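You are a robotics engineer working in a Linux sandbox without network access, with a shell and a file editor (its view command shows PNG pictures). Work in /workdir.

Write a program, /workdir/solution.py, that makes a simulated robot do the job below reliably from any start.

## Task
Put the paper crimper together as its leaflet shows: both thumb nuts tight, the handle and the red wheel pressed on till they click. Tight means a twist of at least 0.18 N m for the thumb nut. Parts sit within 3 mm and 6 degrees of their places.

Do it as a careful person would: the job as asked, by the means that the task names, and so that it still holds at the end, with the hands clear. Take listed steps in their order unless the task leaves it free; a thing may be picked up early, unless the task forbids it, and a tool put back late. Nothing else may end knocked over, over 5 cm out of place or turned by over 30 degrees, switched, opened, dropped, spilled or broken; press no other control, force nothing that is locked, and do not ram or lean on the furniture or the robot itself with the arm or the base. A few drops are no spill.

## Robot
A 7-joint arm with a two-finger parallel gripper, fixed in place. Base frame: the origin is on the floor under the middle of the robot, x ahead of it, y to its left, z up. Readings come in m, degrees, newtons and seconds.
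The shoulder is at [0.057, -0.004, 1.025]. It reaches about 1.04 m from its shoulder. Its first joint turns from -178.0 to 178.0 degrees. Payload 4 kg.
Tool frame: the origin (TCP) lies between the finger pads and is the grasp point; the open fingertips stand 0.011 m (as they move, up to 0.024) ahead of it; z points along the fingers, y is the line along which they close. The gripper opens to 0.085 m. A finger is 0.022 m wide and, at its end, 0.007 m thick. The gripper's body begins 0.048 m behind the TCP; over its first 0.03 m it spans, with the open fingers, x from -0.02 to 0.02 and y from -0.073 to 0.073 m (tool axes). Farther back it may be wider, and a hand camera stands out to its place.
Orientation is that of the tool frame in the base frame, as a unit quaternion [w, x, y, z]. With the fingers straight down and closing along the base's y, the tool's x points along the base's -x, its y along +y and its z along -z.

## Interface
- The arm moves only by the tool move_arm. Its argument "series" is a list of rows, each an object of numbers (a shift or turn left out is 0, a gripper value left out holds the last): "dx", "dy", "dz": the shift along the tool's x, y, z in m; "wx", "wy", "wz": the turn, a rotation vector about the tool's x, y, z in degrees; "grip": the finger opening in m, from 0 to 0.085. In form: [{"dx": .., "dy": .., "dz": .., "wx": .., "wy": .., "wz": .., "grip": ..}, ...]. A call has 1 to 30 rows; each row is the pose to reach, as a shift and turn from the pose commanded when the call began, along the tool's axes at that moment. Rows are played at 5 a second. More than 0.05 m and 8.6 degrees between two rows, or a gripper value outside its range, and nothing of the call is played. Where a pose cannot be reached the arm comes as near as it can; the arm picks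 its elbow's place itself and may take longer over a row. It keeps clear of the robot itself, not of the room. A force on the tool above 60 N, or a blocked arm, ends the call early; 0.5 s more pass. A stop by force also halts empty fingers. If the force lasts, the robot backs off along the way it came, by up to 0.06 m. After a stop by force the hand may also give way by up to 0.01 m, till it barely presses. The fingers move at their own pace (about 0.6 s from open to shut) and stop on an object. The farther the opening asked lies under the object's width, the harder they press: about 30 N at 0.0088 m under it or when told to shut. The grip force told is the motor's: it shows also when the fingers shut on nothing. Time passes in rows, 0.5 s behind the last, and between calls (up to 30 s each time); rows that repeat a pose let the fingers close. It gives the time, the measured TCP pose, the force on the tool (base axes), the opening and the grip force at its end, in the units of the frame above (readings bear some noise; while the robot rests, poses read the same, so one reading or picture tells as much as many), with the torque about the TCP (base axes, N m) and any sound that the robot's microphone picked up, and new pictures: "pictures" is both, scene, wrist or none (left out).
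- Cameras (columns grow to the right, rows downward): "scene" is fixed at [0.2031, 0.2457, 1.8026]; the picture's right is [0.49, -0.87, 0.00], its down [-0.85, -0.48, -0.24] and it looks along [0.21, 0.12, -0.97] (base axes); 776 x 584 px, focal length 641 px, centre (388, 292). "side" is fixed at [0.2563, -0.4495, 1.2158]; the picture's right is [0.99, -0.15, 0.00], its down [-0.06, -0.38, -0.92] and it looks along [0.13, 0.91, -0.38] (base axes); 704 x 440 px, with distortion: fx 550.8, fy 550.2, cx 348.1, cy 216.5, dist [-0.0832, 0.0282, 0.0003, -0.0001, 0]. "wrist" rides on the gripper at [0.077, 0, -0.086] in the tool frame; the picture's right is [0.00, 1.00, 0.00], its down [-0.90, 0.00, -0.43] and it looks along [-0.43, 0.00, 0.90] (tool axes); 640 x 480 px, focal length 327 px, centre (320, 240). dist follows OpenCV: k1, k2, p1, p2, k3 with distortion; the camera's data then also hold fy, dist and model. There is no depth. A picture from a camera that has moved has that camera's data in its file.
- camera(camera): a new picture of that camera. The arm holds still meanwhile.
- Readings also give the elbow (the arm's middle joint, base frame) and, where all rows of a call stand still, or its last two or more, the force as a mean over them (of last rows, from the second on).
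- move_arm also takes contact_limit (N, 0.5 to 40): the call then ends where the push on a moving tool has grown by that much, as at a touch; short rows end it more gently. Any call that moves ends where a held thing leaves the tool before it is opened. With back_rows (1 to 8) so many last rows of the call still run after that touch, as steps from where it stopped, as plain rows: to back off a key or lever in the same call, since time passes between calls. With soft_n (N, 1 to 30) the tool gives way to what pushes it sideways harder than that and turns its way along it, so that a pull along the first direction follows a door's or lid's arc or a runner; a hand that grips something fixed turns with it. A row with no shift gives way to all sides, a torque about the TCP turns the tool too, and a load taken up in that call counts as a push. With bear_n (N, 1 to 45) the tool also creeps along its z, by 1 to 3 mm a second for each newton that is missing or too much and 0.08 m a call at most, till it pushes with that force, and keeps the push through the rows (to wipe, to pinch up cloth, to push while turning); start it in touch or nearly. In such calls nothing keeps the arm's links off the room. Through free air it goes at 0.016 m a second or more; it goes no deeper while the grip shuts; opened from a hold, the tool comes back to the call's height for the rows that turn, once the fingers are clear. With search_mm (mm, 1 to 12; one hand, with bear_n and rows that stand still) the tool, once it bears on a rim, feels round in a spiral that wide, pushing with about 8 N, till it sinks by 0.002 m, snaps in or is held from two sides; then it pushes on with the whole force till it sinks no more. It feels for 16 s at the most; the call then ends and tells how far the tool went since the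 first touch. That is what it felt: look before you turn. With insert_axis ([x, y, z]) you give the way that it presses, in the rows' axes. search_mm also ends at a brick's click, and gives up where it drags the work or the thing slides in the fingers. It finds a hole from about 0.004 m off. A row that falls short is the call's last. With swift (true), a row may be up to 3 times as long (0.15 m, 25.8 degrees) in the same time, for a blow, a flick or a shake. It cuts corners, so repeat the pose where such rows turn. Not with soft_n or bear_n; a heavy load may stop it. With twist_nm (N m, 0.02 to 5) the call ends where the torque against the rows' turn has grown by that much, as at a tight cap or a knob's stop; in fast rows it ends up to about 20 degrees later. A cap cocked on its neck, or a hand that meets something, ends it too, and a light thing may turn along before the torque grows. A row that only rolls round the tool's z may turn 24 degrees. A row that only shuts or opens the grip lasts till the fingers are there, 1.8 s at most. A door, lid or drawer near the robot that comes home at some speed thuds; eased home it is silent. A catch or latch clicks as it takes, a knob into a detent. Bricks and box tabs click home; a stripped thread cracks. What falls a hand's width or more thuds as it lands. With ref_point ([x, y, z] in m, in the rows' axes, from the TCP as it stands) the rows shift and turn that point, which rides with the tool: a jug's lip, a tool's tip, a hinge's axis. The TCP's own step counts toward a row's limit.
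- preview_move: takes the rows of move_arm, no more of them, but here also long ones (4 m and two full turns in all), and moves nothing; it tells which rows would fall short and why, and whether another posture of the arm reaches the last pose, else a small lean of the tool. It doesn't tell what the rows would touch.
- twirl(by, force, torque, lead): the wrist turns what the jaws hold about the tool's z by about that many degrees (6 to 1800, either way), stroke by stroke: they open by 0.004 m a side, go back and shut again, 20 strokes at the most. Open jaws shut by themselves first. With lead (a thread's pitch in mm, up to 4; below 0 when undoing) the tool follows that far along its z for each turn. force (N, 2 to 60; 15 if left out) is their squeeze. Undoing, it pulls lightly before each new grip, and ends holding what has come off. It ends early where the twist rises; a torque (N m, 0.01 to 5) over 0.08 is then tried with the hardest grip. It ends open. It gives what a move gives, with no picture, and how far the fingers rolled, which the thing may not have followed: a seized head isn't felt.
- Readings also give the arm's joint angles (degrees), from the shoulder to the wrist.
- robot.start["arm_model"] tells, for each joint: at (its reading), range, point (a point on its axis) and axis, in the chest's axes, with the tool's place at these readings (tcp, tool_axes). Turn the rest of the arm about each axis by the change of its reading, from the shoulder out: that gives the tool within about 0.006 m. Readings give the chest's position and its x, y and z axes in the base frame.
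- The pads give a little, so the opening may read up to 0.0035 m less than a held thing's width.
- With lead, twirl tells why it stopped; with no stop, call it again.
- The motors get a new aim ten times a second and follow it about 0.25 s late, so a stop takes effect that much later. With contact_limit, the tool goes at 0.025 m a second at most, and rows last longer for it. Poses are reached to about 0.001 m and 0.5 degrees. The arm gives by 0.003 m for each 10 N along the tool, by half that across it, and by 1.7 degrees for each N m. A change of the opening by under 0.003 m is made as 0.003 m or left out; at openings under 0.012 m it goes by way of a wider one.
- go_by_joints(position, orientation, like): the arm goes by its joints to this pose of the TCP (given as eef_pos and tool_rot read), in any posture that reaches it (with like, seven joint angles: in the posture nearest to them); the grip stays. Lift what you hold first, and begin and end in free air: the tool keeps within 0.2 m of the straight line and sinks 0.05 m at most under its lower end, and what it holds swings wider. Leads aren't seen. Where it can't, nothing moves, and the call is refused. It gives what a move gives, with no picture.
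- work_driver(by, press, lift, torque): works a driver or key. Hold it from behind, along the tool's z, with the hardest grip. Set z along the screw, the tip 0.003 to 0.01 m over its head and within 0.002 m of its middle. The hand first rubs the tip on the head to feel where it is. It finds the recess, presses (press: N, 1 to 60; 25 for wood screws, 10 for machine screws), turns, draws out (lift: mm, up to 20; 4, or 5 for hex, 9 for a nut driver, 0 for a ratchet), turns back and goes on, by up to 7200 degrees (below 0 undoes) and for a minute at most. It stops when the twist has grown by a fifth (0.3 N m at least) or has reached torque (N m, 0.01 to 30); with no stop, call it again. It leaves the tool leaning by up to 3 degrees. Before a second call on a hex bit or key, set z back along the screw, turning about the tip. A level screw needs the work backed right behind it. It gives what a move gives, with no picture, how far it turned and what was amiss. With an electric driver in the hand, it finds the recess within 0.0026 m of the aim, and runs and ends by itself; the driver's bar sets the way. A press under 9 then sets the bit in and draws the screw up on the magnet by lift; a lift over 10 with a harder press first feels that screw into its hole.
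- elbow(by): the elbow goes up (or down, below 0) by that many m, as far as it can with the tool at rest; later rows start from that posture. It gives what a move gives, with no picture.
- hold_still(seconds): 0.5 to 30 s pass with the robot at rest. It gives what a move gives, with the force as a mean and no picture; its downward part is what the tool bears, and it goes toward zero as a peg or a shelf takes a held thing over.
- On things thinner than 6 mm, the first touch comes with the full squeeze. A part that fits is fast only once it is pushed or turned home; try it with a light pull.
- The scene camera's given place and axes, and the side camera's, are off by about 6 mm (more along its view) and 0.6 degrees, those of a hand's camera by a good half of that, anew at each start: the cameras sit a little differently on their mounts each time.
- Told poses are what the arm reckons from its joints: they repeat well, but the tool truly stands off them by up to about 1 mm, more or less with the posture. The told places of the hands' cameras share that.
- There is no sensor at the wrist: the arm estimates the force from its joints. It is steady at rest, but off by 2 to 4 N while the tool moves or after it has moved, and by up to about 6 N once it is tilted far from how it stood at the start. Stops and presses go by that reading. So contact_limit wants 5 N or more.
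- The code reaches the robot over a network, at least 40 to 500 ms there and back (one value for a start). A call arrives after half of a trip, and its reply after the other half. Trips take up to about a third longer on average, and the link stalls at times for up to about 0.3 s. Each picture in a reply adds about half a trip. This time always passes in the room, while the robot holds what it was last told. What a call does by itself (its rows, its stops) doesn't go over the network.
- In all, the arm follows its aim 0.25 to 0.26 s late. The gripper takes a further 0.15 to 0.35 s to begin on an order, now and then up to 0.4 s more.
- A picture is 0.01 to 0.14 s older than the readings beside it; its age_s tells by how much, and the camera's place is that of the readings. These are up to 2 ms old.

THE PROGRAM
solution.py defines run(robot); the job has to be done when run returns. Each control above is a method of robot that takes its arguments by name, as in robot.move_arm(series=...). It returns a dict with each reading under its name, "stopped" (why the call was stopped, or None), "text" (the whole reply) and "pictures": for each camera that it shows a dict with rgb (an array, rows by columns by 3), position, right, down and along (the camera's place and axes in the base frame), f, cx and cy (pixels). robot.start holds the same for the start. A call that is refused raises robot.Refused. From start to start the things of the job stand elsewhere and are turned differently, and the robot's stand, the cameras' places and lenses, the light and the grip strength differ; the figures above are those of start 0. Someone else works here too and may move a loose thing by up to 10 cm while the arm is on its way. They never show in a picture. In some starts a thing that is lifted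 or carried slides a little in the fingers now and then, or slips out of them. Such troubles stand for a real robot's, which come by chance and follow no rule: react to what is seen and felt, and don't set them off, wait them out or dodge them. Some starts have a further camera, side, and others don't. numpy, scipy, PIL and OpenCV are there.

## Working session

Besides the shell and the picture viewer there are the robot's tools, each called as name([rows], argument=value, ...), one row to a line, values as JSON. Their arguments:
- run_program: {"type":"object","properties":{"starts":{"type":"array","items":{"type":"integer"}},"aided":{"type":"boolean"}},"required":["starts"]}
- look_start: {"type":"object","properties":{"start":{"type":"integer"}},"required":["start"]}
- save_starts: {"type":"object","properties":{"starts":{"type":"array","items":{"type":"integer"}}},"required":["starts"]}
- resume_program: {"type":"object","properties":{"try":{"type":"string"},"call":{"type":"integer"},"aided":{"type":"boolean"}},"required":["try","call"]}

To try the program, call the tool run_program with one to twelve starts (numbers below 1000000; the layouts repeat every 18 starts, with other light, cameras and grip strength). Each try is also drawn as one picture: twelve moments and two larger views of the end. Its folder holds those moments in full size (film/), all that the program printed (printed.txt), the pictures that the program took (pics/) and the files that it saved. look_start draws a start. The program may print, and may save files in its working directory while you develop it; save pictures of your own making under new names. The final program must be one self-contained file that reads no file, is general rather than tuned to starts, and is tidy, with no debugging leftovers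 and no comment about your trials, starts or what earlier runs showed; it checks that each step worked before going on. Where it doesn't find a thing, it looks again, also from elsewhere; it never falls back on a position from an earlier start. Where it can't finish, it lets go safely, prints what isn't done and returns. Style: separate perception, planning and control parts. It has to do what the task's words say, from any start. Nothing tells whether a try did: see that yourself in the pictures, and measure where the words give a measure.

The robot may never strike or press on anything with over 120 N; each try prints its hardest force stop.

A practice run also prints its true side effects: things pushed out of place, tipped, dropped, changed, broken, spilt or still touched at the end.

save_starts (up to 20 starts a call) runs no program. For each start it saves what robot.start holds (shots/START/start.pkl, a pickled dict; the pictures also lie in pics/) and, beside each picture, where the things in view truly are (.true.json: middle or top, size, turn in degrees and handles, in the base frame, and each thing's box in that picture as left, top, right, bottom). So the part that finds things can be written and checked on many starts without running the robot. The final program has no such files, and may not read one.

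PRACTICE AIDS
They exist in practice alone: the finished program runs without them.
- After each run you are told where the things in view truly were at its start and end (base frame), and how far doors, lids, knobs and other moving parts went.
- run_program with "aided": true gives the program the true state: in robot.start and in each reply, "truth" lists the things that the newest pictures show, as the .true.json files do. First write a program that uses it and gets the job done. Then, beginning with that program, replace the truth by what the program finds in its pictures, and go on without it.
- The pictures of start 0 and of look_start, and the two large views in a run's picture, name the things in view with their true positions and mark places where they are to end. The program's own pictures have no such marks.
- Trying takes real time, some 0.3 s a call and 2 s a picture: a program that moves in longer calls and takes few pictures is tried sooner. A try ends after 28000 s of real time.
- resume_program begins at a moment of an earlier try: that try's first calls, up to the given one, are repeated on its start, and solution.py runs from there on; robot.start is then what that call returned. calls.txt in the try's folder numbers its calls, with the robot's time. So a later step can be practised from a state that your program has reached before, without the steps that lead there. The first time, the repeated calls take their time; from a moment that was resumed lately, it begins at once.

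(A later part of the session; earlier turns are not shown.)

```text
[164] STOP move_arm stopped in row 10: the force on the tool changed by as much as was asked; the commanded pose now lies on the r
[164] enter 4.5807 [-1.8 -2.   1.3]
[165] STOP move_arm stopped in row 3: it sank and bears again, or is held from two sides; the commanded pose is now the measured o
[165] grope [0.0, -0.0012, 0.0007] [-0.3  0.9  2.7]
[165] entered 2.0004 [-0.19 -1.63  0.08]
[166] press 0.003 [ 0.   0.  -0.2] [-0.3 -0.4  2.8] 0.0698
[167] press 0.006 [ 0.   0.2 -0.8] [-1.3 -1.5  7.5] 0.0698
[168] press 0.009 [-0.1  0.3 -1. ] [-1.8 -2.1 10.3] 0.0698
[169] press 0.012 [ 0.   0.2 -1.3] [-2.7 -3.6 14.5] 0.0698
[170]   ! heard: snap
[170] press 0.015 [ 0.1  0.7 -2.4] [-3.2 -3.9 18.1] 0.0698
[172] seated 0.9893 1.4172 [ 0.05 -0.96  0.7 ]
[172] ===== red wheel 872.7 [52.2, 44.4, -4.8, 63.7, 3.5, 69.5, -11.4]
[172] grasp 5.1101 True lean 30.0005 59.9933 0.047
[173] travel [  9.   65.    6.4  42.  -35.9  80.7 -72.4] [  7.17  64.91   0.    42.36 -30.31  78.92 -74.56] [1.25 0.29]
[173] hover turning wheel [695.07 239.72 756.91] 0.8879 0.0009 0.0355
[175] down [-0.14  0.85 -0.24] [-0.11  1.91 -0.06] 0.7629
[175] both [0.3  0.65 0.43]
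[176] closed 0.048 42.0 [0.  2.2 3.1]
[177] ===== red wheel held 890.1 [8.9, 66.7, 5.9, 43.7, -35.9, 77.6, -71.0]
[179] travel [  6.1  83.6 -39.1  41.8 -13.9  86.9 117.6] [ 17.15  78.59   0.    42.85 -49.71  95.13 130.97] [1.07 0.3 ]
[179] load turning wheel [-0.01 -0.01  0.13] slide [ 0.06  0.12 -0.03] [ 0.34  0.25 -0.2 ] q [0.78 0.73 0.72]
[179] align [410.65 495.3  740.4 ] -45.0322 0.8617 [-10.4    9.94   1.12] 0.4255 [-2.2  3.   1.2]
[180] load turning wheel [-0.01 -0.01  0.13] slide [ 0.11  0.16 -0.04] [ 0.4   0.15 -0.23] q [0.78 0.71 0.72]
[180] align [409.97 495.42 740.48] -44.9456 0.7929 [ 0.4  -0.1   0.33] 0.2384 [-0.6  2.7  0.4]
[181] enter -0.2286 [-0.1  2.4  0.2]
[181] entered 0.4946 [-0.35 -0.02 -0.14]
[182] press 0.003 [-0.8  1.   0.4] [ 2.  -1.7 -1.3] 0.048
[183]   ! heard: snap
[183] press 0.006 [-2.   2.3  0. ] [ 3.1 -3.9 -0.7] 0.048
[185] seated 0.8498 1.0924 [-0.63  0.71 -0.05]
[186] travel [ 45.6  45.5 -25.6  47.3  17.8  90.  100.9] [ 55.26  43.6    0.    47.76   0.    88.63 109.74] [1.43 0.23]
[186] end; cpu 83.0146

start 6: the program ran to its end; ended at 1053 s after 217 calls; force stops 0; side effects: none; picture: runs/009_start6/film.png
truly, at the start (base frame, m): fluted roller middle [0.071, 0.658, 0.762], turned -131.0 degrees; rubber roller middle [0.121, 0.708, 0.762], turned -124.0 degrees; bridge plate middle [-0.005, 0.601, 0.76], turned -53.0 degrees; feed table middle [0.471, 0.349, 0.753], turned -42.0 degrees; bearing block middle [0.297, 0.326, 0.75], turned 52.0 degrees; bearing block middle [0.251, 0.349, 0.75], turned -112.0 degrees; feed table middle [0.419, 0.29, 0.753], turned -42.0 degrees; bearing block middle [0.381, 0.228, 0.754], turned -42.0 degrees; bearing block middle [0.332, 0.182, 0.754], turned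 150.0 degrees; thumb nut middle [0.376, 0.171, 0.752], turned 139.0 degrees; thumb nut middle [0.448, 0.07, 0.752], turned 126.0 degrees; carrying handle middle [0.491, 0.149, 0.751], turned 29.0 degrees; turning wheel middle [0.544, 0.23, 0.757], turned -42.0 degrees; crimper frame middle [0.269, 0.495, 0.804], turned -45.0 degrees; roller tray middle [0.051, 0.643, 0.751], turned -53.0 degrees; crimper leaflet middle [0.38, 0.703, 0.873], turned -44.0 degrees
truly, at the end (base frame, m): fluted roller middle [0.271, 0.475, 0.782], turned -142.0 degrees; rubber roller middle [0.266, 0.482, 0.818], turned -142.0 degrees; bridge plate middle [0.266, 0.483, 0.856], turned -52.0 degrees; feed table middle [0.229, 0.453, 0.803], turned -52.0 degrees; bearing block middle [0.311, 0.423, 0.836], turned 128.0 degrees; bearing block middle [0.22, 0.541, 0.8], turned -52.0 degrees; feed table middle [0.303, 0.511, 0.803], turned -52.0 degrees; bearing block middle [0.311, 0.423, 0.8], turned -52.0 degrees; bearing block middle [0.221, 0.54, 0.836], turned 128.0 degrees; thumb nut middle [0.206, 0.53, 0.863], turned 150.0 degrees; thumb nut middle [0.325, 0.435, 0.866], turned -12.0 degrees; carrying handle middle [0.491, 0.149, 0.751], turned 29.0 degrees; turning wheel middle [0.544, 0.23, 0.757], turned -42.0 degrees; crimper frame middle [0.265, 0.482, 0.804], turned -52.0 degrees; crimper leaflet middle [0.38, 0.703, 0.873], turned -44.0 degrees; fittings tray middle [0.448, 0.235, 0.746], turned -42.0 degrees
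327.43 441.43 866.3 ] 0.6661 0.0007 1.8092
[197] down [-0.09  0.36 -0.15] [-0.46 -0.26  0.49] 0.8473
[197] both [0.15 0.68 2.07]
[199] closed 0.0261 43.7 [-0.7 -0.3  0.2]
[200] STOP move_arm stopped in row 5: the force on the tool changed by as much as was asked; the commanded pose now lies on the ro
right thumb nut: it is caught on something
[201] SETBACK [325.17 438.93 930.91]
[203] travel [67.5 32.1  1.7 74.  -1.1 73.9  9.2] [66.82 32.22  0.   74.12  0.   73.66  8.18] [0.66 0.17]
[204] travel [88.2 33.3 -2.6 70.4  1.6 61.4 -0.6] [89.8  33.06  0.   71.07 -0.06 60.88  0.22] [1.34 0.15]
[205] travel [46.4 23.  19.  85.4 -7.7 73.   3.2] [33.99 22.8   0.   85.37 -0.   71.84 -3.99] [1.84 0.21]
[205]   seen roller tray [ 50.31 642.71 745.74] 127 [-0. -0.  1.] 0.88
[205]   seen fittings tray [450.18 234.34 746.49] 139 [0. 0. 1.] 0.8
[205]   seen carrying handle [491.84 148.54 751.22] 29 [-0.  1.  0.] 0.96
[205]   seen turning wheel [544.6  230.76 756.94] -15 [-0.  0.  1.] 0.95
[205]   seen thumb nut [239.25 777.15 748.  ] -3 [ 0. -0.  1.] 0.55
[206] travel [ 71.6  32.4  22.7  78.5 -12.3  71.5 -49.4] [ 58.29  31.57   0.    78.4   -0.    70.03 -59.43] [0.87 0.28]
[207] travel [55.1 31.8 -6.6 77.7  3.7 70.7 56.9] [59.43 31.57  0.   78.4   0.   70.03 59.43] [1.66 0.12]
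[207] stray [324.35 438.77 861.  ] 0.0
[208] travel [ 75.4  31.4  21.6  86.4 -12.4  64.2 -52.6] [ 62.07  30.9    0.    85.68  -0.    63.42 -63.14] [1.63 0.38]
[209] travel [51.6 31.2 -6.6 85.   3.9 64.2 59.9] [55.79 30.9   0.   85.68  0.   63.42 63.14] [0.7 0.2]
[209] askew [325.04 437.11 867.52] -7.4546 [-0.09 -0.15  0.98] 0.6905
[209] ===== right thumb nut 1026.2 [51.6, 31.2, -6.6, 85.0, 3.9, 64.2, 59.9]
[209] grasp 0.2477 True lean 10.2633 0.0199 0.0263
[210] travel [61.6 39.7  7.9 66.2 -6.  85.1 -1. ] [57.99 39.49  0.   66.75 -1.22 83.96 -4.79] [0.51 0.41]
[210] hover thumb nut [326.1  438.45 867.61] 0.6128 0.0033 11.4392
[210] grasp 0.0154 True lean 1.1795 0.0199 0.0263
[211] travel [63.1 30.5  7.6 81.7 -4.3 66.7  6.8] [58.78 30.77  0.   81.55  0.06 66.5   3.23] [0.35 0.32]
[211] hover thumb nut [325.6  437.76 866.52] 0.6269 0.0015 1.0066
[213] down [-0.45 -0.02 -0.22] [-0.9  -0.81  0.23] 0.8384
[213] both [0.22 0.69 2.09]
[215] closed 0.0261 43.6 [-0.5  0.1 -3.2]
[216] STOP move_arm stopped in row 5: the force on the tool changed by as much as was asked; the commanded pose now lies on the ro
right thumb nut: it is caught on something
[217] SETBACK [325.16 437.13 930.52]
[217] end; cpu 197.3263

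start 7: the program ran to its end; ended at 1194 s after 204 calls; force stops 0; side effects: none; picture: runs/009_start7/film.png
truly, at the start (base frame, m): fluted roller middle [0.142, 0.716, 0.762], turned -118.0 degrees; rubber roller middle [0.179, 0.776, 0.762], turned -111.0 degrees; bridge plate middle [0.081, 0.643, 0.76], turned -40.0 degrees; feed table middle [0.591, 0.398, 0.753], turned -48.0 degrees; bearing block middle [0.466, 0.292, 0.754], turned 136.0 degrees; bearing block middle [0.353, 0.39, 0.75], turned 27.0 degrees; feed table middle [0.534, 0.346, 0.753], turned -48.0 degrees; bearing block middle [0.514, 0.27, 0.754], turned 41.0 degrees; bearing block middle [0.384, 0.292, 0.754], turned 141.0 degrees; thumb nut middle [0.482, 0.179, 0.752], turned -164.0 degrees; thumb nut middle [0.54, 0.157, 0.752], turned -48.0 degrees; carrying handle middle [0.597, 0.206, 0.751], turned -59.0 degrees; turning wheel middle [0.651, 0.273, 0.757], turned -48.0 degrees; crimper frame middle [0.375, 0.53, 0.804], turned -45.0 degrees; roller tray middle [0.126, 0.696, 0.751], turned -40.0 degrees
truly, at the end (base frame, m): fluted roller middle [0.382, 0.523, 0.782], turned 45.0 degrees; rubber roller middle [0.375, 0.53, 0.818], turned -135.0 degrees; bridge plate middle [0.375, 0.531, 0.856], turned -45.0 degrees; feed table middle [0.342, 0.497, 0.803], turned -45.0 degrees; bearing block middle [0.427, 0.478, 0.8], turned 135.0 degrees; bearing block middle [0.323, 0.583, 0.836], turned -45.0 degrees; feed table middle [0.409, 0.564, 0.803], turned -45.0 degrees; bearing block middle [0.322, 0.582, 0.8], turned 135.0 degrees; bearing block middle [0.427, 0.478, 0.836], turned 135.0 degrees; thumb nut middle [0.44, 0.491, 0.863],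 turned 168.0 degrees; thumb nut middle [0.31, 0.57, 0.863], turned -39.0 degrees; carrying handle middle [0.597, 0.206, 0.751], turned -59.0 degrees; turning wheel middle [0.651, 0.273, 0.757], turned -48.0 degrees; fittings tray middle [0.556, 0.288, 0.746], turned -48.0 degrees; folded cream t-shirt middle [0.891, 0.177, 0.771], turned -44.0 degrees; folded cream t-shirt middle [0.895, 0.187, 0.75], turned -46.0 degrees
192] travel [ 40.9  42.3  22.7  53.8 -15.4  86.3  -7.6] [ 31.51  41.44   0.    53.29  -0.    85.27 -16.51] [2.52 0.25]
[192]   seen roller tray [125.62 695.2  747.51] 140 [0. 0. 1.] 0.61
[192]   seen fittings tray [555.31 286.85 746.62] 132 [0. 0. 1.] 0.56
[192]   seen turning wheel [649.99 272.62 756.99] 0 [ 0. -0.  1.] 0.98
[192]   seen carrying handle [595.9  205.51 751.  ] -59 [0. 1. 0.] 0.96
[193] travel [25.6 40.2  8.6 62.9 -5.7 77.4 63.3] [21.49 40.03  0.   63.03  0.   76.94 59.49] [0.35 0.09]
[194] travel [ 37.   42.6  35.3  63.8 -23.5  80.2 -44.4] [ 20.47  40.03   0.    63.03  -0.    76.94 -59.49] [0.69 0.21]
[194] stray [585.68 201.18 747.  ] 120.0
[195] travel [21.3 43.6  5.1 80.1 -4.2 56.6 65.9] [18.73 43.48  0.   80.27  0.   56.24 62.22] [1.25 0.32]
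[196] travel [ 43.   47.1  36.5  81.1 -29.7  61.4 -40.1] [ 23.16  43.48   0.    80.27  -0.    56.24 -62.22] [1.38 0.21]
[196] askew [595.64 205.6  749.94] -59.4534 [-0.01  1.   -0.  ] 0.8414
[196] ===== carrying handle 1153.0 [43.0, 47.1, 36.5, 81.1, -29.7, 61.4, -40.1]
carrying handle: it can't be gripped
[196] SETBACK [566.62 218.02 846.46]
[198] travel [ 68.1  47.   24.1  48.5 -17.8  87.6 -35.4] [ 59.55  45.68   0.    49.21  -0.    85.11 -44.55] [1.22 0.55]
[199] travel [ 95.1  40.8  18.   58.4  -5.9  68.2 -21.1] [ 86.96  40.39   0.    57.79   7.24  68.55 -28.83] [1.43 0.51]
[200] travel [ 42.8  42.9  27.4  53.6 -18.3  87.3  -6.2] [ 31.52  41.49   0.    53.21  -0.    85.3  -16.52] [1.64 0.28]
[200]   seen roller tray [125.39 695.01 747.52] 140 [0. 0. 1.] 0.62
[200]   seen fittings tray [555.39 286.68 746.54] 132 [0. 0. 1.] 0.6
[200]   seen turning wheel [649.97 272.54 756.99] 0 [ 0. -0.  1.] 0.97
[200]   seen carrying handle [595.77 205.35 750.99] -59 [0. 1. 0.] 0.96
[201] travel [28.  40.4 13.7 62.7 -8.9 78.  65.4] [21.48 40.01  0.   63.08  0.   76.91 59.49] [0.94 0.25]
[202] travel [ 39.6  43.6  41.4  64.3 -27.7  81.  -41.7] [ 20.46  40.01   0.    63.08  -0.    76.91 -59.49] [0.52 0.4 ]
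[202] stray [585.55 201.03 747.  ] 120.0
[203] travel [24.6 43.8 10.7 80.1 -8.6 57.1 69.1] [18.72 43.46  0.   80.31  0.   56.22 62.22] [1.15 0.44]
[204] travel [ 45.   48.1  40.8  81.3 -33.4  62.9 -37.7] [ 23.15  43.46   0.    80.31  -0.    56.22 -62.22] [1.67 0.32]
[204] askew [595.83 205.54 750.22] -59.3184 [-0.01  1.   -0.01] 0.8445
[204] ===== carrying handle 1194.0 [45.0, 48.1, 40.8, 81.3, -33.4, 62.9, -37.7]
carrying handle: it can't be gripped
[204] SETBACK [565.38 217.72 846.63]
[204] end; cpu 277.6826

start 8: the program ran to its end; ended at 525 s after 109 calls; force stops 1, the hardest at 60 N; side effects: none; picture: runs/009_start8/film.png
truly, at the start (base frame, m): fluted roller middle [0.098, 0.699, 0.762], turned -126.0 degrees; rubber roller middle [0.144, 0.753, 0.762], turned -119.0 degrees; bridge plate middle [0.027, 0.635, 0.76], turned -48.0 degrees; feed table middle [0.517, 0.392, 0.753], turned -42.0 degrees; bearing block middle [0.364, 0.274, 0.754], turned 33.0 degrees; bearing block middle [0.29, 0.382, 0.75], turned 140.0 degrees; feed table middle [0.453, 0.345, 0.753], turned -19.0 degrees; bearing block middle [0.426, 0.272, 0.754], turned -42.0 degrees; bearing block middle [0.388, 0.23, 0.754], turned -42.0 degrees; thumb nut middle [0.589, 0.21, 0.752], turned -153.0 degrees; thumb nut middle [0.44, 0.163, 0.752], turned 3.0 degrees; carrying handle middle [0.507, 0.183, 0.751], turned -43.0 degrees; turning wheel middle [0.553, 0.271, 0.757], turned -66.0 degrees; fittings tray middle [0.493, 0.279, 0.746], turned -42.0 degrees; crimper frame middle [0.304, 0.53, 0.804], turned -45.0 degrees
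truly, at the end (base frame, m): fluted roller middle [0.108, 0.695, 0.762], turned 40.0 degrees; rubber roller middle [0.124, 0.781, 0.762], turned -168.0 degrees; bridge plate middle [0.012, 0.659, 0.76], turned -47.0 degrees; feed table middle [0.517, 0.392, 0.753], turned -42.0 degrees; bearing block middle [0.364, 0.274, 0.754], turned 33.0 degrees; bearing block middle [0.29, 0.382, 0.75], turned 140.0 degrees; feed table middle [0.453, 0.345, 0.753], turned -19.0 degrees; bearing block middle [0.426, 0.272, 0.754], turned -42.0 degrees; bearing block middle [0.388, 0.23, 0.754], turned -42.0 degrees; thumb nut middle [0.589, 0.21, 0.752], turned -153.0 degrees; thumb nut middle [0.44, 0.163, 0.752], turned 3.0 degrees; carrying handle middle [0.507, 0.183, 0.751], turned -43.0 degrees; turning wheel middle [0.553, 0.271, 0.757], turned -66.0 degrees; roller tray middle [0.061, 0.709, 0.751], turned -47.0 degrees; crimper frame middle [0.304, 0.53, 0.804], turned -45.0 degrees; crimper leaflet middle [0.447, 0.725, 0.873], turned -49.0 degrees
4.3 59.7 -9.6 80.9 46.2] [65.06 40.3   0.   59.52  0.   80.17 39.94] [1.04 0.42]
[99] travel [ 84.3  40.9   6.2  56.3 -14.1  71.9  42.9] [81.46 40.72  0.   57.16 -9.85 70.55 40.89] [1.31 0.29]
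[100] travel [ 49.9  33.1  22.6  69.6 -12.6  79.6  46.6] [37.72 32.76  0.   69.01  0.   78.23 37.28] [2.23 0.24]
[100]   seen fittings tray [ 60.01 730.28 745.84] 134 [ 0. -0.  1.] 0.59
[100]   seen roller tray [494.73 275.26 745.97] -131 [0. 0. 1.] 0.41
[100]   seen feed table [516.9  392.09 752.91] 139 [-0. -0.  1.] 1.0
[100]   seen turning wheel [554.59 271.08 756.86] 3 [-0.  0.  1.] 0.99
[100]   seen bearing block [390.32 227.93 753.99] 139 [-0.  0.  1.] 0.98
[100]   seen bearing block [427.85 270.74 754.01] 139 [-0. -0.  1.] 0.96
[100]   seen feed table [453.27 343.88 753.18] 161 [ 0. -0.  1.] 0.95
[100]   seen bearing block [365.7  272.5  753.99] 34 [-0. -0.  1.] 0.94
[100]   seen bridge plate [ 14.06 658.08 760.5 ] 134 [ 0. -0.  1.] 0.94
[100]   seen bearing block [290.63 379.09 749.96] 140 [-0. -0.  1.] 0.93
[100]   seen carrying handle [510.14 182.5  751.03] -42 [0. 1. 0.] 0.93
[100]   seen rubber roller [125.29 781.26 762.03] 134 [ 0. -0.  1.] 0.9
[100]   seen thumb nut [591.3  210.97 752.  ] -3 [ 0. -0.  1.] 0.87
[100]   seen thumb nut [442.67 161.67 752.  ] 2 [-0. -0.  1.] 0.86
[100]   seen fluted roller [109.91 695.09 761.69] -49 [0. 0. 1.] 0.6
[101] travel [107.7  54.   35.3  42.6 -14.8  81.4 -59. ] [ 96.64  51.64   0.    43.11  14.28  80.29 -71.72] [2.68 0.27]
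[102] travel [ 77.1  51.4   1.   42.9 -15.1  80.6  71.5] [ 76.82  51.64   0.    43.11 -14.28  80.29  71.72] [0.99 0.47]
[102] stray [108.38 696.57 747.  ] 312.0
[103] travel [109.6  56.6  37.4  51.4 -18.   71.7 -57.9] [ 96.    53.89   0.    51.12  14.96  70.39 -74.45] [1.37 0.33]
[104] travel [ 74.4  54.   -4.   50.6 -11.6  70.5  72.7] [ 76.06  53.89   0.    51.12 -14.96  70.39  74.45] [1.11 0.14]
[104] askew [108.45 695.18 762.06] -48.672 [ 0.02 -0.01  1.  ] 0.5919
[104] ===== fluted roller 504.5 [74.4, 54.0, -4.0, 50.6, -11.6, 70.5, 72.7]
[104] grasp 1.8684 True lean 13.5825 14.9791 0.035
[105] travel [ 82.5  57.8   2.1  51.2 -13.9  63.3  55.2] [ 81.66  58.12   0.    51.21 -12.02  62.74  54.36] [1.34 0.18]
[105] hover fluted roller [109.18 694.48 762.82] 0.5869 0.0015 1.8893
[107] down [-0.39 -0.13 -0.99] [ 0.33 -0.28 -0.02] 0.7706
[107] both [ 0.36 -0.16 -0.3 ]
[108] closed 0.0449 28.5 [0.  2.9 1.3]
fluted roller: the grip missed it
[109] SETBACK [104.98 698.71 773.59]
[109] end; cpu 181.6822

start 10: the program ran to its end; ended at 1225 s after 237 calls; force stops 0; side effects: none; picture: runs/009_start10/film.png
truly, at the start (base frame, m): fluted roller middle [0.179, 0.631, 0.762], turned -172.0 degrees; rubber roller middle [0.229, 0.682, 0.762], turned -167.0 degrees; bridge plate middle [0.15, 0.515, 0.76], turned -27.0 degrees; feed table middle [0.589, 0.332, 0.753], turned -50.0 degrees; bearing block middle [0.448, 0.267, 0.754], turned -50.0 degrees; bearing block middle [0.332, 0.28, 0.75], turned 99.0 degrees; feed table middle [0.53, 0.282, 0.753], turned -50.0 degrees; bearing block middle [0.495, 0.238, 0.754], turned -28.0 degrees; bearing block middle [0.46, 0.202, 0.754], turned 5.0 degrees; thumb nut middle [0.487, 0.144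, 0.752], turned -50.0 degrees; thumb nut middle [0.558, 0.071, 0.752], turned -14.0 degrees; carrying handle middle [0.545, 0.174, 0.751], turned -137.0 degrees; turning wheel middle [0.645, 0.205, 0.757], turned -50.0 degrees; crimper frame middle [0.375, 0.46, 0.804], turned -45.0 degrees; fittings tray middle [0.551, 0.223, 0.746], turned -50.0 degrees; crimper leaflet middle [0.538, 0.632, 0.873], turned -48.0 degrees
truly, at the end (base frame, m): fluted roller middle [0.381, 0.453, 0.782], turned -135.0 degrees; rubber roller middle [0.374, 0.46, 0.818], turned -135.0 degrees; bridge plate middle [0.376, 0.46, 0.856], turned -45.0 degrees; feed table middle [0.342, 0.427, 0.803], turned -45.0 degrees; bearing block middle [0.427, 0.408, 0.836], turned 135.0 degrees; bearing block middle [0.322, 0.512, 0.836], turned 135.0 degrees; feed table middle [0.408, 0.494, 0.803], turned -45.0 degrees; bearing block middle [0.322, 0.512, 0.8], turned -45.0 degrees; bearing block middle [0.427, 0.407, 0.8], turned -45.0 degrees; thumb nut middle [0.31, 0.499, 0.863], turned -42.0 degrees; thumb nut middle [0.44, 0.42, 0.863], turned 59.0 degrees; carrying handle middle [0.376, 0.46, 0.873], turned -45.0 degrees; turning wheel middle [0.444, 0.391, 0.782], turned 45.0 degrees; crimper frame middle [0.375, 0.46, 0.804], turned -45.0 degrees; crimper leaflet middle [0.538, 0.632, 0.873], turned -48.0 degrees; roller tray middle [0.159, 0.612, 0.751], turned -54.0 degrees
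47.6, -58.8]
[214] travel [ 51.7  40.   -7.   73.6   5.   66.7 -13.3] [55.64 39.6   0.   73.88 -0.01 66.38 -9.71] [0.58 0.25]
[214] load carrying handle [-0.68  0.07  0.45] slide [ 0.14 -0.02 -0.16] [ 0.07 -0.77 -0.11] q [0.76 0.82 0.82]
[214] align [374.87 461.29 740.18] -43.8292 0.7969 [  0.58   1.01 -14.33] 0.4126 [-0.6 -1.2  0.7]
[215] load carrying handle [-0.68  0.07  0.45] slide [ 0.2   0.01 -0.19] [ 0.13 -0.75 -0.08] q [0.76 0.86 0.84]
[215] align [374.51 460.82 740.77] -44.0494 0.8225 [0.26 0.02 1.18] 0.3832 [ 0.4 -0.7  0.8]
[216] enter -0.7804 [ 0.3 -2.   1.3]
[216] entered 0.9869 [ 0.05 -0.32 -0.78]
[217] press 0.003 [ 0.   0.2 -0.7] [-0.5 -0.8  3.6] 0.0699
[218] press 0.006 [ 0.   0.2 -0.8] [-1.3 -2.   8.4] 0.0699
[219] press 0.009 [ 0.   0.3 -0.8] [-2.2 -3.4 13.3] 0.0699
[220] press 0.012 [ 0.   0.2 -0.9] [-3.  -4.8 17.7] 0.0699
[221] press 0.015 [ 0.   0.2 -1. ] [-3.8 -6.1 22.3] 0.0699
[222]   ! heard: snap
[222] press 0.018 [ 0.2 -0.1 -1.9] [-4.3 -6.1 25.8] 0.0699
[224] seated 0.9851 0.5328 [ 0.07 -0.14  0.43]
[224] ===== red wheel 1189.1 [51.5, 39.5, -7.2, 73.4, 5.0, 66.9, -13.1]
[224] grasp 4.8898 True lean 30.0023 61.1494 0.047
[225] travel [  7.6  63.4   5.3  46.  -31.5  86.3 -57.6] [  5.96  63.01   0.    46.69 -27.22  84.42 -59.47] [1.24 0.44]
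[225] hover turning wheel [645.76 207.25 756.91] 0.8217 0.0011 0.0366
[227] down [-0.22  0.68 -0.07] [-1.24  1.16  0.01] 0.7373
[227] both [-0.7   0.33  0.38]
[228] closed 0.0473 37.5 [-1.2 -1.7  0.3]
[229] ===== red wheel held 1203.5 [7.3, 64.6, 4.8, 48.8, -31.6, 82.1, -55.6]
[230] travel [  4.9  82.8 -38.6  45.5 -11.5  91.1 105.7] [ 16.96  77.48   0.    46.38 -45.03  99.1  120.35] [1.08 0.27]
[230] load turning wheel [-1.01 -0.08 -0.41] slide [-0.3   0.18  0.46] [ 0.18 -0.2  -0.11] q [0.67 0.63 0.59]
[230] align [374.92 459.83 739.71] -44.324 0.6546 [-10.91  10.05   0.07] 0.2876 [-0.1  1.  -1.6]
[231] load turning wheel [-1.01 -0.08 -0.41] slide [ 1.31  0.48 -1.37] [ 0.44  1.85 -0.21] q [0.67 0.59 0.7 ]
[231] align [374.9  459.9  739.39] -44.3795 0.6754 [-0.23 -0.41 -0.48] 0.2313 [-0.7 -1.2 -2.6]
[232] enter -0.7841 [ 0.2 -2.6 -4.5]
[232] entered 1.7074 [-0.96  0.14 -1.24]
[233] press 0.003 [-1.2  1.4  0.2] [0.  0.2 0. ] 0.0473
[234]   ! heard: snap
[234] press 0.006 [-1.8  2.  -0.2] [ 1.5 -3.7  0.1] 0.0473
[236] seated 0.7995 0.7976 [-0.11  0.61 -0.05]
[237] travel [ 40.7  39.3 -32.8  61.8  20.2  84.2  95.5] [ 56.16  35.48   0.    62.99   0.    81.53 108.84] [1.58 0.2 ]
[237] end; cpu 220.3374

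start 12: the program ran to its end; ended at 533 s after 96 calls; force stops 0; side effects: none; picture: runs/009_start12/film.png
truly, at the start (base frame, m): fluted roller middle [0.311, 0.648, 0.762], turned -166.0 degrees; rubber roller middle [0.355, 0.703, 0.762], turned -159.0 degrees; bridge plate middle [0.275, 0.525, 0.76], turned -61.0 degrees; feed table middle [0.731, 0.333, 0.753], turned -44.0 degrees; bearing block middle [0.476, 0.302, 0.75], turned 172.0 degrees; bearing block middle [0.558, 0.212, 0.754], turned -44.0 degrees; feed table middle [0.677, 0.276, 0.753], turned -44.0 degrees; bearing block middle [0.637, 0.215, 0.754], turned -44.0 degrees; bearing block middle [0.598, 0.174, 0.754], turned -44.0 degrees; thumb nut middle [0.656, 0.119, 0.752], turned -114.0 degrees; thumb nut middle [0.732, 0.071, 0.752], turned -33.0 degrees; carrying handle middle [0.767, 0.175, 0.751], turned -43.0 degrees; turning wheel middle [0.719, 0.148, 0.757], turned 19.0 degrees; fittings tray middle [0.704, 0.22, 0.746], turned -44.0 degrees; crimper frame middle [0.516, 0.46, 0.804], turned -45.0 degrees
truly, at the end (base frame, m): fluted roller middle [0.524, 0.453, 0.782], turned -135.0 degrees; rubber roller middle [0.355, 0.703, 0.762], turned 165.0 degrees; bridge plate middle [0.275, 0.525, 0.76], turned -61.0 degrees; feed table middle [0.483, 0.427, 0.803], turned -45.0 degrees; bearing block middle [0.464, 0.512, 0.8], turned 136.0 degrees; bearing block middle [0.558, 0.212, 0.754], turned -44.0 degrees; feed table middle [0.55, 0.493, 0.803], turned -45.0 degrees; bearing block middle [0.637, 0.215, 0.754], turned -44.0 degrees; bearing block middle [0.598, 0.174, 0.754], turned -44.0 degrees; thumb nut middle [0.656, 0.119,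 0.752], turned -114.0 degrees; thumb nut middle [0.732, 0.071, 0.752], turned -33.0 degrees; carrying handle middle [0.767, 0.175, 0.751], turned -43.0 degrees; turning wheel middle [0.719, 0.148, 0.757], turned 19.0 degrees; crimper frame middle [0.516, 0.46, 0.804], turned -45.0 degrees; roller tray middle [0.292, 0.631, 0.751], turned -47.0 degrees; crimper leaflet middle [0.687, 0.654, 0.873], turned -48.0 degrees
89 765.  ] 165.0
[85] travel [54.4 65.6 -8.3 34.4 19.7 89.9 51.5] [56.69 64.9   0.   35.28 12.23 88.62 53.64] [1.74 0.32]
[86] travel [ 71.   51.3  17.5  70.    0.7  54.5 -69.5] [ 62.41  50.85   0.    69.4   17.16  55.94 -80.03] [1.42 0.23]
[86] askew [463.35 512.7  785.14] 43.9609 [-0.93 -0.38 -0.02] 0.4534
[86] stray [464.86 520.66 816.  ] 90.0
[87] travel [ 43.5  54.6 -17.   49.3  14.3  77.4  55.6] [49.79 53.56  0.   49.42  0.   77.02 62.34] [0.82 0.33]
[88] travel [ 56.8  53.6   7.1  49.2  -6.1  77.6 -59.1] [ 54.47  53.56   0.    49.42  -0.    77.02 -62.34] [0.77 0.37]
[88] askew [463.68 512.55 796.12] 137.4576 [-0.02  0.99 -0.13] 0.8931
[88] ===== lower right bearing block 473.1 [56.8, 53.6, 7.1, 49.2, -6.1, 77.6, -59.1]
lower right bearing block: it can't be gripped
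[88] SETBACK [434.49 525.11 895.49]
[90] travel [ 47.7  52.    8.4  36.5  -6.8  91.6 -57.5] [ 45.55  52.13   0.    36.31  -0.    91.56 -60.55] [0.91 0.29]
[91] travel [ 78.7  39.1   3.1  60.3   9.7  70.8 -49. ] [ 77.33  38.87   0.    60.59  11.64  70.62 -50.25] [1.78 0.35]
[92] travel [ 35.8  38.5  16.1  62.2  -0.4  68.6 -38.9] [ 28.06  38.12   0.    62.13  10.91  69.02 -46.02] [1.09 0.16]
[92]   seen fittings tray [703.44 221.03 747.86] 136 [0. 0. 1.] 0.88
[92]   seen roller tray [291.31 632.85 746.62] 133 [-0. -0.  1.] 0.61
[92]   seen carrying handle [767.05 175.51 750.91] -43 [ 0.  1. -0.] 0.98
[92]   seen turning wheel [718.52 148.17 756.92] -7 [-0.  0.  1.] 0.97
[92]   seen bridge plate [273.93 526.3  760.47] 119 [-0.  0.  1.] 0.96
[92]   seen thumb nut [730.98  71.13 751.99] -38 [-0. -0.  1.] 0.93
[92]   seen rubber roller [354.89 703.36 761.93] 133 [ 0. -0.  1.] 0.9
[92]   seen thumb nut [507.01 101.73 748.  ] -3 [-0. -0.  1.] 0.45
[93] travel [ 49.8  53.4 -16.4  38.2  12.9  89.4  54.9] [54.96 52.44  0.   38.53  0.   89.02 59.55] [1.18 0.43]
[94] travel [ 55.3  52.3   4.6  38.8  -3.7  89.  -58.1] [ 54.05  52.44   0.    38.53  -0.    89.02 -59.55] [0.71 0.21]
[94] stray [462.92 514.4  777.  ] 15.0
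[95] travel [ 42.6  56.  -17.8  54.2  15.8  72.1  54.2] [49.57 54.42  0.   54.99  0.   70.59 62.36] [1.35 0.44]
[96] travel [ 57.4  54.3   8.2  55.3  -7.2  70.8 -58.3] [ 54.29  54.42   0.    54.99  -0.    70.59 -62.36] [0.84 0.2 ]
[96] askew [463.21 513.09 800.09] 136.4355 [ 0.03 -0.01  1.  ] 0.7128
[96] ===== lower right bearing block 532.9 [57.4, 54.3, 8.2, 55.3, -7.2, 70.8, -58.3]
lower right bearing block: it can't be gripped
[96] SETBACK [432.32 519.23 856.15]
[96] end; cpu 349.9703

start 13: the program ran to its end; ended at 1132 s after 255 calls; force stops 0; side effects: crimp low0 is still touched; picture: runs/009_start13/film.png
truly, at the start (base frame, m): fluted roller middle [0.175, 0.644, 0.762], turned -125.0 degrees; rubber roller middle [0.22, 0.699, 0.762], turned -119.0 degrees; bridge plate middle [0.105, 0.58, 0.76], turned -48.0 degrees; feed table middle [0.573, 0.322, 0.753], turned 132.0 degrees; bearing block middle [0.406, 0.293, 0.75], turned 177.0 degrees; bearing block middle [0.358, 0.268, 0.75], turned -76.0 degrees; feed table middle [0.524, 0.25, 0.753], turned -41.0 degrees; bearing block middle [0.507, 0.165, 0.754], turned -54.0 degrees; bearing block middle [0.45, 0.144, 0.754], turned -41.0 degrees; thumb nut middle [0.532, 0.088, 0.752], turned 15.0 degrees; thumb nut middle [0.565, 0.031, 0.752], turned 159.0 degrees; carrying handle middle [0.58, 0.134, 0.762], turned -41.0 degrees; turning wheel middle [0.617, 0.187, 0.757], turned 60.0 degrees; crimper frame middle [0.375, 0.46, 0.804], turned -45.0 degrees; roller tray middle [0.156, 0.628, 0.751], turned -48.0 degrees
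truly, at the end (base frame, m): fluted roller middle [0.381, 0.453, 0.782], turned -135.0 degrees; rubber roller middle [0.374, 0.46, 0.818], turned -135.0 degrees; bridge plate middle [0.105, 0.58, 0.76], turned -48.0 degrees; feed table middle [0.341, 0.426, 0.803], turned 135.0 degrees; bearing block middle [0.318, 0.504, 0.863], turned -45.0 degrees; bearing block middle [0.322, 0.512, 0.836], turned -45.0 degrees; feed table middle [0.408, 0.493, 0.803], turned -45.0 degrees; bearing block middle [0.321, 0.512, 0.8], turned -45.0 degrees; bearing block middle [0.427, 0.407, 0.8], turned -45.0 degrees; thumb nut middle [0.532, 0.088, 0.752], turned 15.0 degrees; thumb nut middle [0.565, 0.031, 0.752], turned 159.0 degrees; carrying handle middle [0.58, 0.134, 0.762], turned -41.0 degrees; turning wheel middle [0.617, 0.187, 0.757], turned 60.0 degrees; crimper frame middle [0.374, 0.459, 0.804], turned -45.0 degrees; roller tray middle [0.156, 0.628, 0.751], turned -48.0 degrees; crimper leaflet middle [0.5, 0.68, 0.873], turned -50.0 degrees
 [ 0.05 -0.27  0.61] slide [-1.38  0.08  1.98] [ 0.08  2.01 -0.52] q [0.81 0.87 0.91]
[241] align [375.02 460.38 740.34] -44.556 0.7438 [  1.21  -0.72 -13.41] 0.427 [ 1.1 -0.4  0.3]
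[242] load bearing block [ 0.05 -0.27  0.61] slide [-0.87  0.02  1.38] [ 0.42  2.48 -0.51] q [0.81 0.85 0.91]
[242] align [374.93 460.57 740.24] -44.6793 0.7927 [ 0.36 -0.03  0.33] 0.324 [ 0.6 -0.2  1.3]
[243] STOP move_arm stopped in row 9: the force on the tool changed by as much as was asked; the commanded pose now lies on the ro
[243] enter 15.2762 [-0.2 -1.3  2. ]
[244] grope [-0.0006, -0.0056, 0.0009] [2.1 7.9 6.7]
[244] entered 17.1234 [ 0.3  -5.56 15.97]
[245] load bearing block [ 0.05 -0.27  0.61] slide [-0.57 -0.22  0.99] [ 0.31  2.56 -0.54] q [0.81 0.82 0.79]
[245] align [375.47 460.49 740.13] -44.9873 0.675 [3.65 8.28 0.72] 0.4445 [-0.7  5.  -2.8]
[246] load bearing block [ 0.05 -0.27  0.61] slide [ 0.12 -0.02  0.1 ] [-0.14  2.7  -0.01] q [0.81 0.83 0.85]
[246] align [375.26 460.88 740.23] -44.9334 0.7346 [-1.94  3.96 -0.28] 0.6343 [-0.7 -1.  -0.9]
[247] load bearing block [ 0.05 -0.27  0.61] slide [-1.12  0.08  1.57] [ 0.06  2.02 -0.21] q [0.81 0.8  0.85]
[247] align [374.98 460.82 740.53] -44.7916 0.7746 [-0.15 -0.61  0.51] 0.4932 [ 0.7 -2.1 -0.8]
[248] STOP move_arm stopped in row 9: the force on the tool changed by as much as was asked; the commanded pose now lies on the ro
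[248] enter 14.492 [ 0.1 -0.5  1.5]
[249] grope [-0.0037, -0.008, 0.0007] [ 3.3 -1.9  9.5]
[249] entered 17.6336 [-3.7  -8.   15.19]
[250] load bearing block [ 0.05 -0.27  0.61] slide [-0.1  -0.02  0.39] [-0.14  2.62 -0.29] q [0.81 0.83 0.83]
[250] align [375.22 460.81 739.93] -44.8866 0.6331 [ 4.23  7.98 -0.43] 0.8703 [ 4.   1.1 -2.7]
[251] load bearing block [ 0.05 -0.27  0.61] slide [-0.89  0.04  1.36] [ 0.24  2.3  -0.13] q [0.81 0.83 0.89]
[251] align [374.77 461.04 740.05] -44.8441 0.739 [2.26 1.06 0.09] 0.6043 [-0.2 -1.  -0.1]
[252] load bearing block [ 0.05 -0.27  0.61] slide [-1.28  0.05  1.82] [ 0.31  2.01 -0.12] q [0.81 0.84 0.92]
[252] align [374.72 460.64 740.29] -44.6535 0.7747 [-0.28 -0.94  0.41] 0.3239 [-0.7 -0.3  0.9]
[253] STOP move_arm stopped in row 9: the force on the tool changed by as much as was asked; the commanded pose now lies on the ro
[253] enter 14.7858 [-0.5 -0.2  1.5]
[254] grope [-0.0038, -0.008, 0.0006] [4.2 0.7 7.7]
[254] entered 18.002 [-3.85 -8.16 15.49]
upper left bearing block: it doesn't go in
[255] SETBACK [318.64 504.9  886.33]
[255] end; cpu 184.0773

start 15: the program ran to its end; ended at 723 s after 150 calls; force stops 0; side effects: none; picture: runs/009_start15/film.png
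truly, at the start (base frame, m): fluted roller middle [0.103, 0.655, 0.762], turned -133.0 degrees; rubber roller middle [0.144, 0.712, 0.762], turned -126.0 degrees; bridge plate middle [0.052, 0.577, 0.76], turned 119.0 degrees; feed table middle [0.534, 0.317, 0.753], turned -45.0 degrees; bearing block middle [0.384, 0.253, 0.754], turned 1.0 degrees; bearing block middle [0.357, 0.314, 0.75], turned 28.0 degrees; feed table middle [0.479, 0.262, 0.753], turned -45.0 degrees; bearing block middle [0.437, 0.201, 0.754], turned -45.0 degrees; bearing block middle [0.397, 0.161, 0.754], turned -45.0 degrees; thumb nut middle [0.448, 0.12, 0.752], turned -45.0 degrees; thumb nut middle [0.495, 0.073, 0.752], turned -45.0 degrees; carrying handle middle [0.526, 0.141, 0.762], turned -45.0 degrees; turning wheel middle [0.562, 0.177, 0.757], turned 25.0 degrees; fittings tray middle [0.504, 0.205, 0.746], turned -45.0 degrees; folded cream t-shirt middle [0.82, 0.106, 0.771], turned -44.0 degrees; folded cream t-shirt middle [0.824, 0.116, 0.75], turned -46.0 degrees
truly, at the end (base frame, m): fluted roller middle [0.311, 0.453, 0.782], turned -135.0 degrees; rubber roller middle [0.304, 0.459, 0.818], turned -135.0 degrees; bridge plate middle [0.052, 0.577, 0.76], turned 119.0 degrees; feed table middle [0.271, 0.427, 0.803], turned 135.0 degrees; bearing block middle [0.367, 0.239, 0.754], turned -159.0 degrees; bearing block middle [0.252, 0.512, 0.8], turned 135.0 degrees; feed table middle [0.338, 0.493, 0.803], turned -45.0 degrees; bearing block middle [0.356, 0.407, 0.8], turned -45.0 degrees; bearing block middle [0.252, 0.512, 0.836], turned -45.0 degrees; thumb nut middle [0.448, 0.12, 0.752], turned -45.0 degrees; thumb nut middle [0.494, 0.074, 0.752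], turned -45.0 degrees; carrying handle middle [0.525, 0.141, 0.762], turned -45.0 degrees; turning wheel middle [0.562, 0.177, 0.757], turned 25.0 degrees; fittings tray middle [0.504, 0.205, 0.746], turned -45.0 degrees; crimper frame middle [0.304, 0.46, 0.804], turned -45.0 degrees; crimper leaflet middle [0.444, 0.681, 0.873], turned -40.0 degrees
.38]
[138] stray [367.56 240.88 762.  ] 165.0
[139] travel [ 29.4  27.7 -16.5 116.1  12.   38.  -75.7] [ 42.07  26.47   0.   116.61  -0.    36.92 -64.01] [1.47 0.28]
[140] travel [ -0.8  36.7 -50.1 115.5  39.8  46.1  25.3] [ 34.06  26.47   0.   116.61   0.    36.92  64.01] [0.96 0.39]
[140] askew [366.67 238.42 759.37] 80.5207 [-0.05  1.    0.05] 0.5673
[140] ===== upper right bearing block 638.4 [-0.8, 36.7, -50.1, 115.5, 39.8, 46.1, 25.3]
[140] grasp 7.4047 True lean 56.9953 30.0152 0.0196
[141] travel [ -6.3  84.  -72.6  64.6  25.9 103.9 112.5] [ 18.99  63.52   0.    66.23 -22.69 103.19 155.86] [1.  0.2]
upper right bearing block: it isn't where it was
[141] SETBACK [388.25 236.2  842.77]
[143] travel [ 31.   47.1 -65.8  73.   41.9  85.3  73. ] [ 61.71  31.61   0.    75.32   0.    73.07 103.29] [1.13 0.56]
[144] travel [ 74.4  56.2 -57.7  39.3  45.3  98.5  57.9] [89.65 48.13  0.   40.37  0.   91.5  75.35] [0.6  0.16]
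[145] travel [  1.2  35.4 -53.2  79.5  28.2  78.8  35. ] [31.67 26.27  0.   80.06  0.   73.68 58.33] [3.72 0.25]
[145]   seen fittings tray [504.02 206.87 746.89] 135 [-0. -0.  1.] 0.61
[145]   seen roller tray [ 83.98 636.74 746.18] 136 [-0.  0.  1.] 0.58
[145]   seen turning wheel [561.82 177.61 756.86] 22 [-0.  0.  1.] 0.99
[145]   seen thumb nut [447.66 121.23 751.99] -7 [-0. -0.  1.] 0.98
[145]   seen thumb nut [494.43  75.01 752.  ] 3 [-0. -0.  1.] 0.98
[145]   seen bridge plate [ 51.5  577.74 760.18] 119 [0. 0. 1.] 0.96
[145]   seen carrying handle [525.42 142.17 761.81] 135 [ 0. -0.  1.] 0.95
[146] travel [ 13.9  20.4 -28.   99.6  10.3  62.3 -69.6] [ 35.02  18.07   0.   100.21  -0.    61.73 -59.28] [1.54 0.34]
[147] travel [ -3.   29.2 -58.2  98.6  26.8  67.5  33. ] [ 36.46  18.07   0.   100.21   0.    61.73  59.28] [0.71 0.21]
[147] stray [367.17 240.99 759.  ] 165.0
[148] travel [ 27.2  28.6 -19.4 116.1  14.4  37.9 -77.5] [ 42.12  26.81   0.   116.84  -0.    36.35 -64.01] [0.61 0.51]
[149] travel [ -1.9  38.  -52.3 116.   42.3  46.6  22.2] [ 34.11  26.81   0.   116.84   0.    36.35  64.01] [0.41 0.62]
[149] askew [367.11 238.08 761.95] 74.9853 [0.04 1.   0.06] 0.582
[149] ===== upper right bearing block 699.4 [-1.9, 38.0, -52.3, 116.0, 42.3, 46.6, 22.2]
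[149] grasp 7.5559 True lean 56.7281 30.0293 0.0196
[150] travel [-12.5  84.9 -76.4  70.6  26.6  97.8 111.2] [ 15.37  60.75   0.    72.42 -26.58  98.15 159.95] [1.1  0.37]
upper right bearing block: it isn't where it was
[150] SETBACK [387.52 232.71 844.83]
[150] end; cpu 249.1897

start 16: the program ran to its end; ended at 1452 s after 264 calls; force stops 0; side effects: none; picture: runs/009_start16/film.png
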